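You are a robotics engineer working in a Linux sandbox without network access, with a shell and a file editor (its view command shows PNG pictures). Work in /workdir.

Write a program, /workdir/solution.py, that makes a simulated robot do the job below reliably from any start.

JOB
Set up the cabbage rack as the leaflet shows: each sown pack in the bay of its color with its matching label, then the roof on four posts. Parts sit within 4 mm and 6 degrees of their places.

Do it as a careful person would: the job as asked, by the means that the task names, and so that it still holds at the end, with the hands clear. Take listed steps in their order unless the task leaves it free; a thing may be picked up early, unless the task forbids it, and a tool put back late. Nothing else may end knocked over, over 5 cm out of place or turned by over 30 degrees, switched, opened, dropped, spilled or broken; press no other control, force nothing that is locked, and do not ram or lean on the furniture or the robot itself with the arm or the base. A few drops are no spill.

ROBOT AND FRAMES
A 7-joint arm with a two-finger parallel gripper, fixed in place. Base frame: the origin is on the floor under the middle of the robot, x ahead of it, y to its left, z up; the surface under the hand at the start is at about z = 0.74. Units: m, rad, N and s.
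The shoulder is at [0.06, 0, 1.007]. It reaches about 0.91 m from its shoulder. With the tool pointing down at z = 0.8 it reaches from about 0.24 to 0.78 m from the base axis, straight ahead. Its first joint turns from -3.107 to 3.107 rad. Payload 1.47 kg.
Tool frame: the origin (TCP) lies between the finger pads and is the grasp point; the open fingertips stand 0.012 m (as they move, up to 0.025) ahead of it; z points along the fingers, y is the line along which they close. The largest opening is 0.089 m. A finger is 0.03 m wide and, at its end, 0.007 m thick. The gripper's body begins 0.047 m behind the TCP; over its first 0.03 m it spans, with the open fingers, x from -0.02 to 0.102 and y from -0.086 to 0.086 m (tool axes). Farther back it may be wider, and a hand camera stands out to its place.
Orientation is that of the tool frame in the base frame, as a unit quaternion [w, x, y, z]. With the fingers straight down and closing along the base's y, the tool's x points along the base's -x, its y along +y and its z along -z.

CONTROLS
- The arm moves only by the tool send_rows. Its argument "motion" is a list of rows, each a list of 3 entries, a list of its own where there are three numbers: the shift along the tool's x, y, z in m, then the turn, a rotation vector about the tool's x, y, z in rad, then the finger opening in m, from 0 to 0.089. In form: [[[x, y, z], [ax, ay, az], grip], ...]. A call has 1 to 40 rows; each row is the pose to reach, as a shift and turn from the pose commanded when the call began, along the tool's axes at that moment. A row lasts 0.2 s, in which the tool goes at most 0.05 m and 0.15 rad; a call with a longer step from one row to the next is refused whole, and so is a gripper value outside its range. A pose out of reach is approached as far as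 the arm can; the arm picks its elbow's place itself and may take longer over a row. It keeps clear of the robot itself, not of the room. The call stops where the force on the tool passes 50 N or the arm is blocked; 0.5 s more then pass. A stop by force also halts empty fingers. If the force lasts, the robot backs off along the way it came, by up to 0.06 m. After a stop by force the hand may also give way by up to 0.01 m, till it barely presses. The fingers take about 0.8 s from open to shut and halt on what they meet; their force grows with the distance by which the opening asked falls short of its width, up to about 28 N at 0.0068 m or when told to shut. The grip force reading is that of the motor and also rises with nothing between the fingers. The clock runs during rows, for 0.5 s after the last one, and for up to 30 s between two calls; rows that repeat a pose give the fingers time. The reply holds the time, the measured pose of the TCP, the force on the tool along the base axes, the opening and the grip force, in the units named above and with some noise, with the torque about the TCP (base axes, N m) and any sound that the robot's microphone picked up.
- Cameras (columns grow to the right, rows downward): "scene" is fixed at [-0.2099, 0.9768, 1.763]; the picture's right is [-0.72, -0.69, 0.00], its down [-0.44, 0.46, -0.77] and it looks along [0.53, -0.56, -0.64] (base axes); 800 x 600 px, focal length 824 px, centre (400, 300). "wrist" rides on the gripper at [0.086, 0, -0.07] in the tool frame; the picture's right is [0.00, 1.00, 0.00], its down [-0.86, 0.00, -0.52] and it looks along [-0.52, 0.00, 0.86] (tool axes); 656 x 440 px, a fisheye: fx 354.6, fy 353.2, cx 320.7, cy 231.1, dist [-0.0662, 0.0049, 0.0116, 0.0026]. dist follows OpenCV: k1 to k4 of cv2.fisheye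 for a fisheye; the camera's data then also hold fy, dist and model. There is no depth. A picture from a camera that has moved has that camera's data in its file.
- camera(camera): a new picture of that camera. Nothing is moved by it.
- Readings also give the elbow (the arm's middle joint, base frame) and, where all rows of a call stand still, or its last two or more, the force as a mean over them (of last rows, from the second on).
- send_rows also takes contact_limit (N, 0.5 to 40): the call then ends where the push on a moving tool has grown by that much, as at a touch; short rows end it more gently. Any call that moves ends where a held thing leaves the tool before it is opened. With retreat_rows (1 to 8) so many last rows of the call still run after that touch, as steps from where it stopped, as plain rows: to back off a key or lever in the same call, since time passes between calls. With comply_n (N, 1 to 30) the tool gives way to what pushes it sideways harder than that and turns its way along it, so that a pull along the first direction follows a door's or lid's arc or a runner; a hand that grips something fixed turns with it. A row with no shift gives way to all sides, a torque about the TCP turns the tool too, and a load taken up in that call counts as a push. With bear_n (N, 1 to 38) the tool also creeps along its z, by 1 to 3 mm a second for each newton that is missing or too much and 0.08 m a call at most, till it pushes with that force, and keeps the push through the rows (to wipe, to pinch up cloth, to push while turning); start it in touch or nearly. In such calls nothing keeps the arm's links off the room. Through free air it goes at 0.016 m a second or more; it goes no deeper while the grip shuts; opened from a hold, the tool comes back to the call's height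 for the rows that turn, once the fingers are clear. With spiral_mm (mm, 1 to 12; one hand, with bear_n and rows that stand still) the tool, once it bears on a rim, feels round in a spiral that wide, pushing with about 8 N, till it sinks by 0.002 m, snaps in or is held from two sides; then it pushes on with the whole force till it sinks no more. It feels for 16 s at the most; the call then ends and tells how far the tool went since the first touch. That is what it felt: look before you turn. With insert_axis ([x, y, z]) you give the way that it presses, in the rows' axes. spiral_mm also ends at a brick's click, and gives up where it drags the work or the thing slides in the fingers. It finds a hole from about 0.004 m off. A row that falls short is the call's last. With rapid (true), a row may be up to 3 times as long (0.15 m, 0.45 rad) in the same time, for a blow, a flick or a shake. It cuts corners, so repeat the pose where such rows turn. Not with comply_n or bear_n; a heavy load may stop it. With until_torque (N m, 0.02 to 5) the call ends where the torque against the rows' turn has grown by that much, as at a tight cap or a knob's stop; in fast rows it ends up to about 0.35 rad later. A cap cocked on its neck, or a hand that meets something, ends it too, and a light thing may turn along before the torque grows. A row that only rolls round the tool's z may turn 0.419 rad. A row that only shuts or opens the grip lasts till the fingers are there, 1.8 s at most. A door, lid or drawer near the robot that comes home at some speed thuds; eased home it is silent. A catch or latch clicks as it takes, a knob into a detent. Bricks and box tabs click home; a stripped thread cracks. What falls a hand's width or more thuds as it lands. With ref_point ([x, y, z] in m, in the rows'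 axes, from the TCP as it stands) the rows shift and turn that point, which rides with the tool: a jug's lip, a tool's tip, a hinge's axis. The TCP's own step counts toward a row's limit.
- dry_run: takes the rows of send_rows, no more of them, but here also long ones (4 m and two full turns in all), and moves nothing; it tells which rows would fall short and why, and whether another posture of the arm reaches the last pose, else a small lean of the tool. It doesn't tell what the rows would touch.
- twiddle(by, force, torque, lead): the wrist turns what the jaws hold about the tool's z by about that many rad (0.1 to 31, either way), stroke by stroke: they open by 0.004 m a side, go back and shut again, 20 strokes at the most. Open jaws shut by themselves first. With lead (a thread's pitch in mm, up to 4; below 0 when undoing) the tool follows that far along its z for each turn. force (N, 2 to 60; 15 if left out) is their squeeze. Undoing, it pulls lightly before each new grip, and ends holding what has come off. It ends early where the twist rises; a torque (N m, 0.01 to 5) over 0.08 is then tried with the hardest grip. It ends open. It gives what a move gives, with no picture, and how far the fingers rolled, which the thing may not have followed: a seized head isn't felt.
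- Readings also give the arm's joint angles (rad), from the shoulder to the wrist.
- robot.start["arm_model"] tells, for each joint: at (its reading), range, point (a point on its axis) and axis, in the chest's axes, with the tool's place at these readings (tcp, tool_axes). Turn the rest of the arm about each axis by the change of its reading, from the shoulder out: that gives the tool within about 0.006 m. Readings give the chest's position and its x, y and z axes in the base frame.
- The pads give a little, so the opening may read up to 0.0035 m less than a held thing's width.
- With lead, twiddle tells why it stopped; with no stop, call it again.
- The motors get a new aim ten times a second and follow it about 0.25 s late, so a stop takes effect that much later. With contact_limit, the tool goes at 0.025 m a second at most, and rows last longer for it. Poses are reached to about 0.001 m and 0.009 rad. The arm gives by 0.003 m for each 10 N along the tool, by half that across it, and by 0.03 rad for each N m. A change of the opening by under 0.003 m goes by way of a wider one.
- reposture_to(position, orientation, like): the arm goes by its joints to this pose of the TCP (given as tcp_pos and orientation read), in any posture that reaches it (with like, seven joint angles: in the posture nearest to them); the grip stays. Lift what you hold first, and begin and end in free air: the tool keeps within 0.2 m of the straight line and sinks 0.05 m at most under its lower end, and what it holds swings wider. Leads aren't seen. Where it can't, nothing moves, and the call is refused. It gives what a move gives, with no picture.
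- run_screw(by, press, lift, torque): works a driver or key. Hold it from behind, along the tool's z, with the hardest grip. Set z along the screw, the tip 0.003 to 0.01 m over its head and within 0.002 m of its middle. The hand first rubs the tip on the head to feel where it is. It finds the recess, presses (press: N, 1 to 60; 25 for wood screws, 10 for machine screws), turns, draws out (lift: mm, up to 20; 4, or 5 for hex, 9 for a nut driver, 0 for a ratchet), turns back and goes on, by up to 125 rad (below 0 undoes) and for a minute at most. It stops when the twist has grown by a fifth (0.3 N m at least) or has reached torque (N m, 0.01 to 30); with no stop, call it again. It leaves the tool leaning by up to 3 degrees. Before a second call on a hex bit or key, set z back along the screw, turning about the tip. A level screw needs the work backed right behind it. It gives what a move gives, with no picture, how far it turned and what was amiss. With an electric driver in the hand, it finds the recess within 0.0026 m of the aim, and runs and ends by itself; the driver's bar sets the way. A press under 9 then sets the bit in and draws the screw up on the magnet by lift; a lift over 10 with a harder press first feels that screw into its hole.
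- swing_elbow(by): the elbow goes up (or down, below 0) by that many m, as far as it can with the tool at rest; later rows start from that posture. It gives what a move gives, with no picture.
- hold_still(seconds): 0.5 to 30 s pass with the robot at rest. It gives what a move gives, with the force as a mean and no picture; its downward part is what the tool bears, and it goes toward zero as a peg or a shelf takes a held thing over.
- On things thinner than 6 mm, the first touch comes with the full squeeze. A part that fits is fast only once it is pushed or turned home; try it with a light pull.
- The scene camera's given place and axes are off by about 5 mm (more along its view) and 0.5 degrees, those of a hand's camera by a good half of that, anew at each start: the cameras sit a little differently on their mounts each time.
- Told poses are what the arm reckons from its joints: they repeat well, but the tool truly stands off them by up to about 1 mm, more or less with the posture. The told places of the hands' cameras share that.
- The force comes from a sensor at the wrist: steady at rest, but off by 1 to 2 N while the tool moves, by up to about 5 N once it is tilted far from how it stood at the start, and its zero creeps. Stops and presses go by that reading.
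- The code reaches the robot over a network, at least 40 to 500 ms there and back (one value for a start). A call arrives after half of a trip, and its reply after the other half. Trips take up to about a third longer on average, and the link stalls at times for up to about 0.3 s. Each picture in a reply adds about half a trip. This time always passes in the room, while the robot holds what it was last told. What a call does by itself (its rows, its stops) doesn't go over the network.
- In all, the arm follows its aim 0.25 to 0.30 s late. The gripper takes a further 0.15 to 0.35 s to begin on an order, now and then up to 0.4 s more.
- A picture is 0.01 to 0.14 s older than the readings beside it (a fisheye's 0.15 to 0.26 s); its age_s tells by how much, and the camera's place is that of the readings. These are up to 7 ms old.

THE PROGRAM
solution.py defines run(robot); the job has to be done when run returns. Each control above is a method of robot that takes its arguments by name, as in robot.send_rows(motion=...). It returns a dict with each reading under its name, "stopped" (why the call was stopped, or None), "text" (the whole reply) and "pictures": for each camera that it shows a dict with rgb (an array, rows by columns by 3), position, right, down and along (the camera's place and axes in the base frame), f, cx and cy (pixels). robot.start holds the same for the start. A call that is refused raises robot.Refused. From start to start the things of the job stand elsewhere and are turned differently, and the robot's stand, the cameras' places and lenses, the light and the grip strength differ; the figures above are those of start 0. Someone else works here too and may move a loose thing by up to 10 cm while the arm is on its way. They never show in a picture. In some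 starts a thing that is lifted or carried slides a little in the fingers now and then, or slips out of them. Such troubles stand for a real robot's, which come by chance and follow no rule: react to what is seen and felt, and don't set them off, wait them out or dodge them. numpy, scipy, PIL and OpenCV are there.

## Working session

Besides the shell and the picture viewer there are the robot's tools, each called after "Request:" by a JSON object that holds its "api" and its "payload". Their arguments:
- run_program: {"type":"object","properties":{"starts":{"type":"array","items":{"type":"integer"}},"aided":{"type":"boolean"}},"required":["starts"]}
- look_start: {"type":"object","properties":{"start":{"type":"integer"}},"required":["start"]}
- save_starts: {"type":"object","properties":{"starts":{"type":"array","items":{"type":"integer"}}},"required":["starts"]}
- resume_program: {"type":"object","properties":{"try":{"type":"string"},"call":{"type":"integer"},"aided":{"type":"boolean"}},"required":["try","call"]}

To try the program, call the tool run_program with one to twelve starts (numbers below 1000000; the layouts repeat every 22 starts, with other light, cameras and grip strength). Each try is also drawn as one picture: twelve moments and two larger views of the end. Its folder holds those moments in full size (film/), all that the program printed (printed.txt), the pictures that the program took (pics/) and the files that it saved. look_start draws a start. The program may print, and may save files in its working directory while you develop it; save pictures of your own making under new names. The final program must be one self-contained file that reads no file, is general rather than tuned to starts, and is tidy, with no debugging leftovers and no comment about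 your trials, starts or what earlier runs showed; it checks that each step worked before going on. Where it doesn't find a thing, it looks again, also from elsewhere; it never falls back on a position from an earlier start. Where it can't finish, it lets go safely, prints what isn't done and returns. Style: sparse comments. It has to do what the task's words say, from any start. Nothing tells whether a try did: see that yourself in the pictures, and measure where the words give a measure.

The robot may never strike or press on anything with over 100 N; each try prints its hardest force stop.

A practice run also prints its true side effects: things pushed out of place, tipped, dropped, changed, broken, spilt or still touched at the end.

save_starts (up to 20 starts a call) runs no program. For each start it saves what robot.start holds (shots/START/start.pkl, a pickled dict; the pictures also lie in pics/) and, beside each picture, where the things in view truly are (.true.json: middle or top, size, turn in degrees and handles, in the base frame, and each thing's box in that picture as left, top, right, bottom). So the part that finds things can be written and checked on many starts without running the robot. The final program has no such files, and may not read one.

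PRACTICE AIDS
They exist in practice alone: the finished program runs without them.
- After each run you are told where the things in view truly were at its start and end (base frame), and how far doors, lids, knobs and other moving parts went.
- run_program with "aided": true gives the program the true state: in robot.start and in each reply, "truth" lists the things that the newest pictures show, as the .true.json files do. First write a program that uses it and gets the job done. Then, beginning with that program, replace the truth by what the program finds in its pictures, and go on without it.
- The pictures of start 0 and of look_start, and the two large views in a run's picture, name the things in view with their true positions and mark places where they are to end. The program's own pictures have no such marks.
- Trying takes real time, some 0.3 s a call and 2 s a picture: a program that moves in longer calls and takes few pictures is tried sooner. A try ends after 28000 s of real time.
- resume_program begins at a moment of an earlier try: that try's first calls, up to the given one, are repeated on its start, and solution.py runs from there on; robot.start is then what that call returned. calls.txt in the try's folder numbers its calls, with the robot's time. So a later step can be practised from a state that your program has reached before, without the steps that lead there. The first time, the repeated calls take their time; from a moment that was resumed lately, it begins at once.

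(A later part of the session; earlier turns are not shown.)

View /workdir/tmp/a.png

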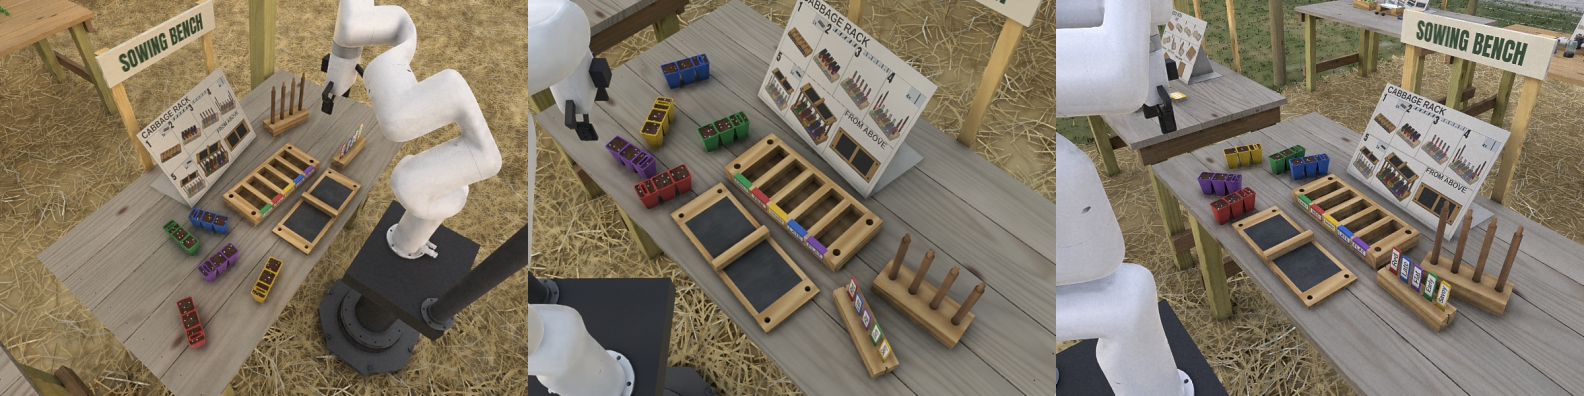

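```bash
cd /workdir && wc -l src/*.py && cat build.sh
```

```text
   58 src/dev.py
  197 src/p0_parts.py
  389 src/p1_vision.py
  163 src/p1z_skin.py
  174 src/p2_arm.py
  300 src/p3_job.py
  210 src/p3z_plan.py
  387 src/p4_steps.py
 1878 total
#!/bin/bash
# ./build.sh | ./build.sh final | ./build.sh RUN_FOLDER CALL (state for resume_program)
cd /workdir
if [ "$1" = final ]; then cat src/p[0-9]*.py | grep -v '# DEV$' > solution.py; else cat src/p[0-9]*.py src/dev.py > solution.py; fi
if [ -n "$2" ]; then echo >> solution.py; echo "_N0[0] = $2" >> solution.py; echo "_RESUME = $(grep "^$2 " runs/$1/states.txt | tail -1 | cut -d' ' -f2-)" >> solution.py; fi
python3 -m py_compile solution.py && wc -l solution.py
```

```bash
cd /workdir && cat src/p0_parts.py src/p1_vision.py
```

```text
"""Sets up the cabbage rack: packs into their bays, labels into the packs, four posts, then the roof."""
import collections
import itertools

import cv2
import numpy as np
from scipy.spatial import cKDTree
from scipy.spatial.transform import Rotation

# ---------------------------------------------------------------- geometry

TABLE = 0.74
X, Y, UP = np.eye(3)
DEG = np.pi / 180
COLOURS = ('green', 'red', 'yellow', 'blue', 'purple')
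PACKS, LABELS = [colour + ' pack' for colour in COLOURS], [colour + ' label' for colour in COLOURS]
POSTS = ['first post', 'second post', 'third post', 'fourth post']
PARTS = PACKS + LABELS + POSTS + ['roof']
STANDING = ['rack', 'roof', 'post block', 'label block'] + PACKS

# Every part has its origin in the middle of its foot; the rack's +y is its back, a pack's +y its slot end.
RACK_SIZE, BAY_PITCH, RACK_FLOOR, BLOCK_FLOOR = (0.35, 0.15, 0.04), 0.058, 0.01, 0.006
HOLES = [(-0.156, 0.052), (0.156, 0.052), (-0.156, -0.052), (0.156, -0.052)]
PACK_SIZE, CELL_PITCH, SLOT_Y, SLOT_FLOOR = (0.042, 0.124, 0.058), 0.041, 0.0432, 0.022
PACK_TAPER = 0.007
LABEL_SIZE, LABEL_BLOCK_SIZE = (0.022, 0.002, 0.1), (0.172, 0.05, 0.036)
LABEL_SEATS = (-0.064, -0.032, 0.0, 0.032, 0.064)
POST_LENGTH, POST_SHAFT, POST_RADIUS, POST_BLOCK_SIZE = 0.206, 0.185, 0.008, (0.19, 0.07, 0.04)
POST_SIZE = (2 * POST_RADIUS, 2 * POST_RADIUS, POST_LENGTH)
POST_SEATS = (-0.072, -0.024, 0.024, 0.072)
ROOF_SIZE, BAR_SIZE = (0.35, 0.138, 0.012), (0.02, 0.138, 0.034)
LEAFLET_WIDTH, LEAFLET_SLOPE = 0.42, np.array([0.0, 0.148, 0.265])
SIZES = {'rack': RACK_SIZE, 'roof': ROOF_SIZE, 'post block': POST_BLOCK_SIZE, 'label block': LABEL_BLOCK_SIZE,
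         'pack': PACK_SIZE, 'label': LABEL_SIZE, 'post': POST_SIZE}


def kind(name):
    return name if name in SIZES else name.split()[-1]


def colour_of(name):
    return name.split()[0]


def wrap(angle):
    return (angle + np.pi) % (2 * np.pi) - np.pi


def unit(v):
    return v / np.linalg.norm(v, axis=-1, keepdims=True)


def heading_vector(angle):
    return np.array([np.cos(angle), np.sin(angle), 0.0])


def heading_of(v):
    return np.arctan2(v[1], v[0])


def turn(vector):
    return cv2.Rodrigues(np.array(vector, float))[0]


def turn_vector(R):
    return Rotation.from_matrix(R).as_rotvec()


def turn_between(a, b):
    axis = np.cross(a, b)
    sine = np.linalg.norm(axis)
    return turn(axis / sine * np.arctan2(sine, a @ b)) if sine > 1e-9 else np.eye(3) if a @ b > 0 else turn(np.pi * X)


class Pose:
    def __init__(self, p, R=np.eye(3)):
        self.p, self.R = np.array(p, float), R

    @staticmethod
    def standing(x, y, yaw, z=TABLE):
        return Pose([x, y, z], turn(yaw * UP))

    def __call__(self, points):
        return np.asarray(points) @ self.R.T + self.p

    def __matmul__(self, other):
        return Pose(self(other.p), self.R @ other.R)

    def local(self, points):
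        return (np.asarray(points) - self.p) @ self.R

    def inverse(self):
        return Pose(-self.p @ self.R, self.R.T)

    def shifted(self, by):
        return Pose(self.p + by, self.R)

    def distance(self, other):
        return np.linalg.norm(self.p - other.p)

    def angle(self, other):
        return np.arccos(np.clip((np.trace(self.R.T @ other.R) - 1) / 2, -1, 1))

    @property
    def yaw(self):
        return heading_of(self.R[:, 0])

    @property
    def tilt(self):
        return np.arccos(np.clip(self.R[2, 2], -1, 1))


def lattice(xs, ys, zs):
    return np.array(list(itertools.product(*map(np.atleast_1d, (xs, ys, zs)))), float)


def span(lo, hi, step):
    return np.linspace(lo, hi, max(2, int(np.ceil((hi - lo) / step)) + 1))


def outline(hx, hy, z, step):
    return np.vstack([lattice(span(-hx, hx, step), (-hy, hy), z), lattice((-hx, hx), span(-hy, hy, step), z)])


def corners_of(size):
    """The low and the high corner of a box that stands on its origin."""
    return np.array([(-size[0] / 2, -size[1] / 2, 0), (size[0] / 2, size[1] / 2, size[2])])


def box_points(size, step):
    """Points on the sides and the top of a box."""
    hx, hy, h = size[0] / 2, size[1] / 2, size[2]
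    return np.vstack([outline(hx, hy, span(0, h, step), step), lattice(span(-hx, hx, step), span(-hy, hy, step), h)])


def circle(r, z, count):
    return np.array([r * heading_vector(a) + z * UP for a in np.arange(count) * 2 * np.pi / count])


def shape_of(what):
    """Points on the outside of a thing, to keep clear of."""
    if what == 'leaflet':
        return np.vstack([lattice(span(-0.215, 0.215, 0.01), *(k * LEAFLET_SLOPE[1:])) for k in span(0, 1, 0.03)])
    if what == 'post':
        return np.vstack([circle(POST_RADIUS if z <= POST_SHAFT else 0.005, z, 8) for z in span(0, POST_LENGTH, 0.005)])
    size = SIZES[what]
    points = box_points(size, 0.005 if what in ('pack', 'label') else 0.008)
    if what == 'pack':
        points = np.vstack([points, points[points[:, 2] == size[2]] * (1, 1, 0)])
        points[:, :2] *= 1 - 2 * PACK_TAPER * (1 - points[:, 2:] / size[2]) / size[:2]
    return np.vstack([points, box_points(BAR_SIZE, 0.008)]) if what == 'roof' else points


SHAPES = {what: shape_of(what) for what in [*SIZES, 'leaflet']}

# The ways that a part can lie, as its upward direction; the later a group, the more regrasps it takes.
SLOPE = PACK_TAPER / PACK_SIZE[2] * UP
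RESTS = {'pack': [[UP], [unit(Y + SLOPE), unit(SLOPE - Y)], [unit(X + SLOPE), unit(SLOPE - X), -UP]],
         'label': [[Y, -Y]], 'post': [list(circle(1, 0, 24))], 'roof': [[UP]]}


def centre_of(name):
    return SIZES[kind(name)][2] / 2 * UP


def on_bench(name, pose):
    return pose.shifted((TABLE - pose(SHAPES[kind(name)])[:, 2].min()) * UP)


def laid(name, pose, up):
    """A pose turned the least way that brings the part's direction `up` upward."""
    R = turn_between(pose.R @ up, UP) @ pose.R
    return Pose(pose(centre_of(name)) - R @ centre_of(name), R)


def fingertip(gap):
    return np.interp(gap, [0.03, 0.05, 0.07, 0.089], [0.025, 0.023, 0.019, 0.012])


def hand_boxes(gap):
    """The gripper as boxes (low and high corner) in the tool frame; the first eight are the fingers."""
    g, t = gap / 2, fingertip(gap)
    boxes = []
    for wide, inner, outer, back, front in ((0.016, g, g + 0.007, t - 0.017, t), (0.016, g, g + 0.0115, t - 0.037, t - 0.017),
                                            (0.018, g, g + 0.018, t - 0.052, t - 0.037),
                                            (0.018, g, min(0.086, g + 0.046), -0.055, t - 0.052)):
        boxes += [[(-wide, inner, back), (wide, outer, front)], [(-wide, -outer, back), (wide, -inner, front)]]
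    boxes += [[(-0.021, -0.086, -0.08), (0.021, 0.086, -0.047)], [(0.065, -0.025, -0.11), (0.105, 0.025, -0.047)],
              [(0.0, -0.02, -0.16), (0.09, 0.02, -0.09)], [(-0.04, -0.06, -0.17), (0.04, 0.06, -0.08)],
              [(-0.05, -0.05, -0.3), (0.05, 0.05, -0.17)]]
    return np.array(boxes)


def box_corners(box):
    return lattice(*box.T)


# ---------------------------------------------------------------- pictures

# Tones are log(R/G), log(B/G) in a picture whose bench top has been made grey.
TONES = {'green': (-0.68, -0.43), 'red': (0.8, 0.02), 'yellow': (0.13, -0.98), 'blue': (-0.5, 0.63), 'purple': (0.34, 0.72)}
FAINTEST = {'green': 0.25, 'red': 0.42, 'yellow': 0.48, 'blue': 0.3, 'purple': 0.25}
EVEN = 0.4


def ramp(x, zero, one):
    return np.clip((x - zero) / (one - zero), 0, 1)


def bench_grey(rgb):
    """The commonest near-neutral colour of a picture of the bench."""
    px = cv2.blur(rgb.astype(np.float32), (5, 5))[::3, ::3].reshape(-1, 3) + 1
    a, b = np.log(px[:, 0] / px[:, 1]), np.log(px[:, 2] / px[:, 1])
    ok = (px[:, 1] > 70) & (px[:, 1] < 215) & (abs(a - 0.07) < 0.2) & (abs(b + 0.07) < 0.2)
    counts, edges_a, edges_b = np.histogram2d(a[ok], b[ok], 60, [[-0.2, 0.4], [-0.4, 0.2]])
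    i, j = np.unravel_index(cv2.GaussianBlur(counts, (0, 0), 1.5).argmax(), counts.shape)
    return np.median(px[ok & (abs(a - edges_a[i] - 0.005) < 0.03) & (abs(b - edges_b[j] - 0.005) < 0.03)], axis=0)


def sample(image, uv):
    flat = np.clip(uv, -9, 9999).reshape(-1, 2).astype(np.float32)
    count = len(flat)
    grid = np.resize(flat, (count // 1000 + 1, 1000, 2))
    values = cv2.remap(image, grid, None, cv2.INTER_LINEAR, borderValue=0)
    return values.reshape(-1, *image.shape[2:])[:count].reshape(uv.shape[:-1] + image.shape[2:])


class View:
    """One picture with its camera; `fix` corrects the camera's place on its mount."""

    def __init__(self, picture, grey, fix, hand, gap):
        u, _, vt = np.linalg.svd(np.array([picture['right'], picture['down'], picture['along']]).T)
        self.told = Pose(picture['position'], u @ vt)
        self.focal = np.array([picture['f'], picture.get('fy', picture['f'])])
        self.middle = np.array([picture['cx'], picture['cy']])
        self.dist = picture.get('dist')
        self.correct(fix)
        image = (picture['rgb'].astype(np.float32) + 4) / (grey + 4).astype(np.float32)
        soft = cv2.GaussianBlur(image, (0, 0), 0.7)
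        self.a, self.b = np.log(soft[..., 0] / soft[..., 1]), np.log(soft[..., 2] / soft[..., 1])
        value = soft.max(axis=2)
        bench = value[(np.hypot(self.a, self.b) < 0.05) & (value > 0.65) & (value < 1.28)]
        exposure = np.float32(np.median(bench) if bench.size > 5000 else 1)
        self.image, self.value = image / exposure, value / exposure
        self.maps = {}
        self.clear = np.ones(value.shape, np.float32)
        self.expected = np.ones((*value.shape, 2), np.float32) * np.float32([9, 1])
        rows, columns = np.indices(value.shape)
        self.clear[np.hypot(columns - self.middle[0], rows - self.middle[1]) > 0.98 * self.focal[0]] = 0
        for box in hand_boxes(gap)[:None if self.dist is None else 8]:
            self.cover(hand(box_corners(box)))

    def correct(self, fix):
        self.camera = self.told @ Pose(fix[:3], turn(fix[3:]))

    def cover(self, points):
        hull = cv2.convexHull(np.round(self.project(points)).astype(np.int32))
        cv2.fillConvexPoly(self.clear, hull, 0)
        cv2.polylines(self.clear, [hull], True, 0, 7)

    def expect(self, things):
        """Paints the known things, given as points and a worth: how far they are, and what a colour seen there proves."""
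        points = np.vstack([points for points, _ in things])
        worth = np.concatenate([np.full(len(points), float(w)) for points, w in things])
        distance, uv = np.linalg.norm(points - self.camera.p, axis=1), np.round(self.project(points)).astype(int)
        self.expected[:] = 9, 1
        for k in np.argsort(-distance):
            if 0 <= uv[k, 0] < self.clear.shape[1] and 0 <= uv[k, 1] < self.clear.shape[0]:
                cv2.circle(self.expected, uv[k].tolist(), int(0.005 * self.focal[0] / distance[k] + 1), (distance[k], worth[k]), -1)

    def project(self, points):
        q = self.camera.local(points)
        if self.dist is None:
            scale = 1 / np.maximum(q[..., 2], 1e-3)
        else:
            r = np.hypot(q[..., 0], q[..., 1]) + 1e-12
            t = np.minimum(np.arctan2(r, q[..., 2]), 1.5)
            scale = t * np.polyval([*self.dist[::-1], 1], t * t) / r
        return q[..., :2] * scale[..., None] * self.focal + self.middle

    def sees(self, points, solids=()):
        seen = sample(self.clear, self.project(points)) > 0.99
        for pose, size in solids:
            eye = pose.local(self.camera.p)
            ray = pose.local(points) - eye + 1e-12
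            low, high = (corners_of(size)[:, None] - eye) / ray
            enter, leave = np.minimum(low, high).max(axis=1), np.maximum(low, high).min(axis=1)
            seen &= (enter > leave) | ((1 - enter) * np.linalg.norm(ray, axis=1) < 0.002)
        return seen

    def near_tone(self, a, b, radius):
        return ramp(np.hypot(self.a - a, self.b - b), 1.25 * radius, 0.75 * radius)

    def material(self, name):
        """How much each pixel looks like a material, 0 to 1."""
        if name not in self.maps:
            self.maps[name] = self.classify(name).astype(np.float32)
        return self.maps[name]

    def classify(self, name):
        if name in TONES:
            a, b = TONES[name]
            along, across = (self.a * a + self.b * b) / (a * a + b * b), (self.a * b - self.b * a) / (a * a + b * b)
            return (ramp(along, FAINTEST[name], FAINTEST[name] + 0.2) * ramp(abs(across) - 0.25 * along, 0.2, 0.1)
                    * ramp(self.value, 0.2, 0.3))
        if name.endswith(' rim'):
            return cv2.dilate(self.material(name[:-4]), np.ones((3, 3)))
        if name.endswith(' patch'):
            return np.maximum(cv2.morphologyEx(self.material('white'), cv2.MORPH_CLOSE, np.ones((5, 5))), EVEN) * (1 - self.material(name[:-6]))
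        value = self.value
        return {'vivid': lambda: np.max([self.material(c) for c in COLOURS], axis=0),
                'wood': lambda: self.near_tone(0.15, -0.29, 0.15) * ramp(value, 0.75, 0.95),
                'post': lambda: self.near_tone(0.28, -0.28, 0.11) * ramp(value, 1.2, 1.0),
                'timber': lambda: self.near_tone(0.2, -0.3, 0.18),
                'soil': lambda: self.near_tone(0.26, -0.09, 0.22) * ramp(value, 0.85, 0.65),
                'dark': lambda: ramp(value, 0.95, 0.75),
                'panel': lambda: self.near_tone(-0.08, 0.12, 0.11) * ramp(value, 0.95, 0.8),
                'bench': lambda: self.near_tone(0, 0, 0.12) * ramp(value, 0.35, 0.5),
                'white': lambda: self.near_tone(0, 0, 0.13) * ramp(value, 1.12, 1.26)}[name]()

    def share(self, name, points, solids=()):
        """The mean of a material over those of the points that are in sight, or nan."""
        seen = self.sees(points, solids)
        return sample(self.material(name), self.project(points[seen])).mean() if seen.mean() > 0.3 else np.nan


# ---------------------------------------------------------------- models

BRIGHT, WARM, DARKER = np.ones(3) / 3, np.array([1.0, 0.0, -1.0]), np.array([0.0, -0.5, -0.5])
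HIDDEN, SHOWN, ALWAYS = 1, -1, 0


class Model:
    """A part's looks: probes (weight, material, points) to find it by, and edges to measure it by."""

    def __init__(self, symmetric=False, step=0.004):
        self.period, self.step = np.pi if symmetric else 2 * np.pi, step
        self.probes, self.edges, self.solids, self.rods = [], np.zeros((0, 13)), [], []

    def include(self, part, pose, weight):
        self.probes += [(weight * w, material, np.round(pose(points), 3)) for w, material, points in part.probes if w >= 1]
        self.edge(pose(part.edges[:, :3]), part.edges[:, 3:6] @ pose.R.T, part.edges[:, 6:9] @ pose.R.T, part.edges[:, 9:12], part.edges[:, 12:])

    def edges_from(self, eye):
        """The fixed edges and the outlines of the rods (foot, lowest and highest level, radius, if the foot shows)."""
        seen = Model()
        for foot, low, high, r, whole in self.rods:
            towards, beside = heading_of(eye - foot), np.arccos(min(1.0, r / np.hypot(*(eye - foot)[:2])))
            for side in (-beside, beside):
                out = heading_vector(towards + side)
                seen.edge(foot + r * out + np.outer(span(low, high, 0.005), UP), UP, out, DARKER, ALWAYS)
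            if whole:
                out = np.array([heading_vector(towards + a) for a in beside * np.linspace(-0.75, 0.75, 11)])
                seen.edge(foot + r * out + 0.002 * UP, np.cross(UP, out), unit(out - UP), DARKER, ALWAYS)
        return np.vstack([self.edges, seen.edges])

    def solids_at(self, pose):
        return [(pose @ place, size) for place, size in self.solids]

    def probe(self, weight, material, *points):
        self.probes.append((weight, material, np.vstack(points)))

    def edge(self, points, along, outward, contrast, when):
        """An edge over which `contrast` falls; it counts `when` the face beside it is hidden or shown."""
        columns = [np.broadcast_to(c, points.shape) for c in (points, along, outward, contrast)]
        self.edges = np.vstack([self.edges, np.hstack(columns + [np.broadcast_to(when, (len(points), 1))])])

    def rectangle(self, x, y, z, hx, hy, contrast, when, step, hollow=False, corner=0.003):
        for sign in (-1, 1):
            out = -sign if hollow else sign
            if hx > corner:
                self.edge(lattice(span(x - hx + corner, x + hx - corner, step), y + sign * hy, z), (1, 0, 0), (0, out, 0), contrast, when)
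            if hy > corner:
                self.edge(lattice(x + sign * hx, span(y - hy + corner, y + hy - corner, step), z), (0, 1, 0), (out, 0, 0), contrast, when)

    def hole(self, x, y, z, radius, count=20):
        out = circle(1, 0, count)
        self.edge(radius * out + (x, y, z), np.cross(UP, out), -out, BRIGHT, ALWAYS)

    def block(self, size, step):
        self.rectangle(0, 0, size[2], size[0] / 2, size[1] / 2, WARM, HIDDEN, step)
        self.rectangle(0, 0, 0, size[0] / 2, size[1] / 2, WARM, SHOWN, 2 * step)


def rack_model(filled, posts):
    model, top = Model(), RACK_SIZE[2]
    bays = BAY_PITCH * np.arange(-2, 3)
    model.probe(1, 'wood', lattice((-0.168, -0.143, 0.143, 0.168), (-0.03, 0, 0.03), top), lattice(span(-0.16, 0.16, 0.04), 0.068, top))
    model.probe(1, 'vivid', lattice(np.add.outer(bays, (-0.017, 0, 0.017)).ravel(), -0.068, top))
    empty = [x for k, x in enumerate(bays) if k not in filled]
    for x in empty:
        model.probe(0.2, 'dark', lattice((x - 0.012, x + 0.012), (-0.045, 0, 0.025), top))
        model.rectangle(x, 0, top, 0.0195, 0.0605, BRIGHT, HIDDEN, 0.014, hollow=True)
    model.probe(0.5, 'bench', outline(0.195, 0.095, top / 2, 0.06))
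    model.rectangle(0, 0, top, 0.175, 0.075, WARM, HIDDEN, 0.012)
    for k, (x, y) in enumerate(HOLES):
        if k not in posts:
            model.hole(x, y, top, 0.0082)
    return model


def roof_model():
    model, top = Model(symmetric=True), ROOF_SIZE[2]
    model.probe(1.5, 'panel', lattice((-0.125, -0.08, -0.035, 0.035, 0.08, 0.125), (-0.048, 0, 0.048), top))
    model.probe(1, 'wood', lattice((-0.168, -0.142, 0.142, 0.168), (-0.03, 0, 0.03), top),
                lattice((-0.12, -0.06, 0.06, 0.12), (-0.063, 0.063), top), lattice(0, span(-0.05, 0.05, 0.03), BAR_SIZE[2]))
    model.rectangle(0, 0, top, 0.175, 0.069, WARM, HIDDEN, 0.014)
    model.rectangle(0, 0, top, 0.135, 0.057, WARM, HIDDEN, 0.014, hollow=True)
    model.rectangle(0, 0, top - 0.001, 0.135, 0.057, WARM, SHOWN, 0.028, hollow=True)
    for x, y in HOLES:
        model.hole(x, y, top, 0.006, 16)
    return model


def pack_model(colour):
    model, top = Model(step=0.003), PACK_SIZE[2]
    cells = CELL_PITCH * np.arange(-1, 2)
    model.probe(1, colour + ' rim', outline(0.02, 0.061, top, 0.014), lattice((-0.01, 0.01), (-0.0205, 0.0205), top))
    model.probe(1, 'soil', lattice((-0.011, 0, 0.011), np.r_[np.add.outer(cells[:2], (-0.011, 0, 0.011)).ravel(), 0.03], top))
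    model.probe(-0.5, colour, lattice((-0.01, 0.01), np.add.outer(cells[:2], (-0.01, 0, 0.01)).ravel(), top))
    model.probe(0.4, colour + ' rim', lattice((-0.01, 0, 0.01), (0.039, 0.048), top))
    rgb = np.exp([TONES[colour][0], 0, TONES[colour][1]])
    rgb *= 1.25 / rgb.max()
    on_soil, on_grey = 0.7 * unit(rgb - (0.48, 0.37, 0.34)), unit(rgb - rgb.mean())
    for y in cells:
        model.rectangle(0, y, top, 0.0185, 0.0185, on_soil, HIDDEN, 0.004, hollow=True, corner=0.005)
    model.rectangle(0, 0, top, 0.021, 0.062, on_grey, HIDDEN, 0.006, corner=0.005)
    model.rectangle(0, SLOT_Y, top, 0.017, 0.0062, on_soil, HIDDEN, 0.003, corner=0.007)
    model.rectangle(0, SLOT_Y, top, 0.014, 0.0035, on_soil, HIDDEN, 0.003, hollow=True, corner=0.004)
    return model


def post_block_model(seats):
    model, top = Model(), POST_BLOCK_SIZE[2]
    model.probe(1, 'timber', outline(0.089, 0.029, top, 0.025))
    model.probe(1, 'bench', outline(0.11, 0.052, top / 2, 0.03))
    model.probe(-0.5, 'timber', outline(0.103, 0.043, top, 0.03))
    if len(seats):
        model.probe(len(seats) / 4, 'post', lattice([POST_SEATS[k] for k in seats], 0, (0.08, 0.12, 0.16)))
    model.block(POST_BLOCK_SIZE, 0.006)
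    for k in seats:
        model.rods.append((np.array([POST_SEATS[k], 0, 0]), top + 0.003, top + 0.05, POST_RADIUS, False))
        model.solids.append((Pose([POST_SEATS[k], 0, top + 0.001]), (0.0125, 0.0125, POST_LENGTH - top)))
    for k in set(range(4)) - set(seats):
        model.hole(POST_SEATS[k], 0, top, 0.0082, 12)
    return model


def label_block_model():
    model, top = Model(symmetric=True, step=0.003), LABEL_BLOCK_SIZE[2]
    model.probe(1, 'wood', outline(0.081, 0.02, top, 0.02))
    model.probe(1, 'bench', outline(0.1, 0.04, top / 2, 0.025))
    model.probe(-0.5, 'timber', outline(0.093, 0.032, top, 0.025))
    model.block(LABEL_BLOCK_SIZE, 0.005)
    model.solids = [(Pose([x, 0, BLOCK_FLOOR]), (0.024, 0.008, 0.102)) for x in LABEL_SEATS]
    return model


def leaflet_model():
    model = Model(step=0.006)
    model.probe(1, 'white', *[lattice(span(-0.2, 0.2, 0.03), *(k * LEAFLET_SLOPE[1:])) for k in (0.06, 0.1)])
    model.probe(0.6, 'white', *[lattice((-0.2, 0.2), *(k * LEAFLET_SLOPE[1:])) for k in (0.2, 0.4, 0.6)])
    model.probe(-1, 'white', lattice(span(-0.2, 0.2, 0.03), -0.008, 0))
    model.probe(-0.6, 'white', *[lattice((-0.222, 0.222), *(k * LEAFLET_SLOPE[1:])) for k in (0.06, 0.2, 0.4)])
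    return model


def post_model():
    model = Model()
    model.rods.append((np.zeros(3), 0.005, POST_SHAFT - 0.005, POST_RADIUS, True))
    model.probe(1, 'post', lattice(0, 0, span(0.03, 0.17, 0.01)))
    return model


def agreement(view, model, pose):
    """The score of `search` for one pose, over the probes that are in sight."""
    solids = model.solids_at(pose)
    shares = [(weight, view.share(material, pose(points), () if material == 'post' else solids)) for weight, material, points in model.probes]
    shares = [(weight, share) for weight, share in shares if not np.isnan(share)]
    return sum(w * s for w, s in shares) / max(1.5, sum(max(w, 0) for w, _ in shares))


def search(view, model, centre, radius, yaws=None, height=TABLE, taken=()):
    """The level pose near `centre` that agrees best with the model's probes, and its score of at most 1."""
    step = model.step
    yaws = np.arange(0, model.period, 5 * DEG) if yaws is None else yaws
    half = int(radius / step)
    rim = int(max(np.hypot(*points[:, :2].T).max() for _, _, points in model.probes) / step) + 2
    ticks = step * np.arange(-half - rim, half + rim + 1)
    plane = np.dstack(np.meshgrid(centre[0] + ticks, centre[1] + ticks, [0.0], indexing='ij')).reshape(len(ticks), -1, 3)
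    total = sum(max(weight, 0) for weight, _, _ in model.probes)
    layers = []
    for weight, material, points in model.probes:
        for z in np.unique(points[:, 2]):
            uv = view.project(plane + (height + z) * UP)
            clear = sample(view.clear, uv) * np.float32(weight / total / len(points))
            layers.append((np.dstack([sample(view.material(material), uv) * clear, np.maximum(clear, 0)]), points[points[:, 2] == z]))
    barred = np.zeros((2 * half + 1,) * 2, np.float32)
    for pose, size in taken:
        inside = abs(pose.local(plane[rim:-rim, rim:-rim])[..., :2]) < np.array(size[:2]) / 2 + 0.01
        barred[inside.all(axis=2)] = -9
    best, side = (-np.inf, None), 2 * half + 1
    for yaw in yaws:
        sums, R = np.zeros((side, side, 2), np.float32), turn(yaw * UP)
        for layer, points in layers:
            for i, j in np.round(points @ R[:2].T / step).astype(int) + rim:
                sums += layer[i:i + side, j:j + side]
        score = barred + sums[..., 0] / (0.4 + 0.6 * sums[..., 1])
        i, j = np.unravel_index(score.argmax(), score.shape)
        if score[i, j] > best[0]:
            best = score[i, j], Pose.standing(*plane[i + rim, j + rim, :2], yaw, height)
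    return best[1], best[0]


def find_edges(view, model, pose, reach):
    """Where the picture shows each edge point in sight: the point, image normal, place along that, and if found."""
    edges = model.edges_from(pose.local(view.camera.p))
    points, outward = pose(edges[:, :3]), edges[:, 6:9] @ pose.R.T
    sight = view.camera.p - points
    distance = np.linalg.norm(sight, axis=1)
    facing = (outward * sight).sum(axis=1) / distance
    uv = view.project(points)
    along = unit(view.project(points + 1e-4 * edges[:, 3:6] @ pose.R.T) - uv + 1e-12)
    normal = along[:, ::-1] * (1, -1)
    normal *= np.sign(((view.project(points + 1e-4 * outward) - uv) * normal).sum(axis=1))[:, None]
    in_sight = np.min([sample(view.clear, uv + k * normal) for k in (-3, 0, 3)], axis=0) > 0.99
    rows = np.flatnonzero(in_sight & view.sees(points, model.solids_at(pose)) & (edges[:, 12] * (facing - 0.08) <= 0))
    if len(rows) == 0:
        return np.zeros((0, 3)), np.zeros((0, 2)), np.zeros(0), np.zeros(0, bool)
    uv, along, normal = uv[rows], along[rows], normal[rows]
    width = np.maximum(2.0, reach * view.focal[0] / distance[rows])[:, None]
    offsets = np.arange(-np.ceil(width.max()) - 2, np.ceil(width.max()) + 2.1, 0.5)
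    line = uv[:, None] + offsets[:, None] * normal[:, None]
    colours = np.mean([sample(view.image, line + k * along[:, None]) for k in (-1, 0, 1)], axis=0)
    profile = np.einsum('nkc,nc->nk', colours, edges[rows, 9:12])
    fall = -cv2.filter2D(profile, -1, np.array([[-0.15, -0.35, -0.3, 0, 0.3, 0.35, 0.15]]))
    peak = (fall >= np.roll(fall, 1, axis=1)) & (fall > np.roll(fall, -1, axis=1)) & (abs(offsets) <= width)
    k = np.clip(np.argmax(peak * fall * (1 - 0.5 * (offsets / width) ** 2), axis=1), 1, len(offsets) - 2)
    before, at, after = (fall[np.arange(len(rows)), k + d] for d in (-1, 0, 1))
    offset = offsets[k] + 0.25 * (after - before) / np.maximum(2 * at - before - after, 1e-6)
    return edges[rows, :3], normal, (uv * normal).sum(axis=1) + offset, peak[np.arange(len(rows)), k] & (at > 0.04)


ON_BENCH = np.array([0.02, 0.02, 1e-5, 1e-5, 1e-5, 0.2])
LOOSE = np.array([0.01, 0.01, 0.01, 0.1, 0.1, 0.1])
MOUNT = np.array([0.003, 0.003, 0.003, 0.006, 0.006, 0.006])


def fit(views, model, start, freedom=ON_BENCH, reach=0.006, pivot=np.zeros(3), fix=None):
    """Moves a pose till the model's edges lie on the pictures'; gives it and the share of edges that do.

    `freedom` is the doubt in shift and turn along the part's own axes. A `fix` is improved in place."""
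    doubt = freedom if fix is None else np.r_[freedom, MOUNT]
    x = np.zeros(6) if fix is None else np.r_[np.zeros(6), fix]

    def place(x):
        if fix is not None:
            for view in views:
                view.correct(x[6:])
        R = turn(x[3:6])
        return start @ Pose(x[:3] + pivot - R @ pivot, R)

    def misses(x, matches):
        pose = place(x)
        return np.concatenate([((view.project(pose(points)) * normal).sum(axis=1) - at)[found]
                               for view, (points, normal, at, found) in zip(views, matches)])

    for width in (reach, reach, reach / 2, reach / 3, 0.001, 0.001):
        pose = place(x)
        matches = [find_edges(view, model, pose, width) for view in views]
        miss = misses(x, matches)
        if len(miss) < 12:
            return start, 0.0
        slope = np.array([(misses(x + 1e-5 * e, matches) - miss) / 1e-5 for e in np.eye(len(x))]).T
        change = np.zeros(len(x))
        for _ in range(6):
            left = miss + slope @ change
            weight = 1 / (1 + (left / max(0.4, 1.2 * np.median(abs(left)))) ** 2) ** 2
            change = -np.linalg.solve(slope.T * weight @ slope + np.diag(doubt ** -2.0), slope.T * weight @ miss + x / doubt ** 2)
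        x = x + change
    miss = misses(x, matches)
    if fix is not None:
        fix[:] = x[6:]
    return place(x), (abs(miss) < 1.0).sum() / max(40, sum(len(m[0]) for m in matches))
```

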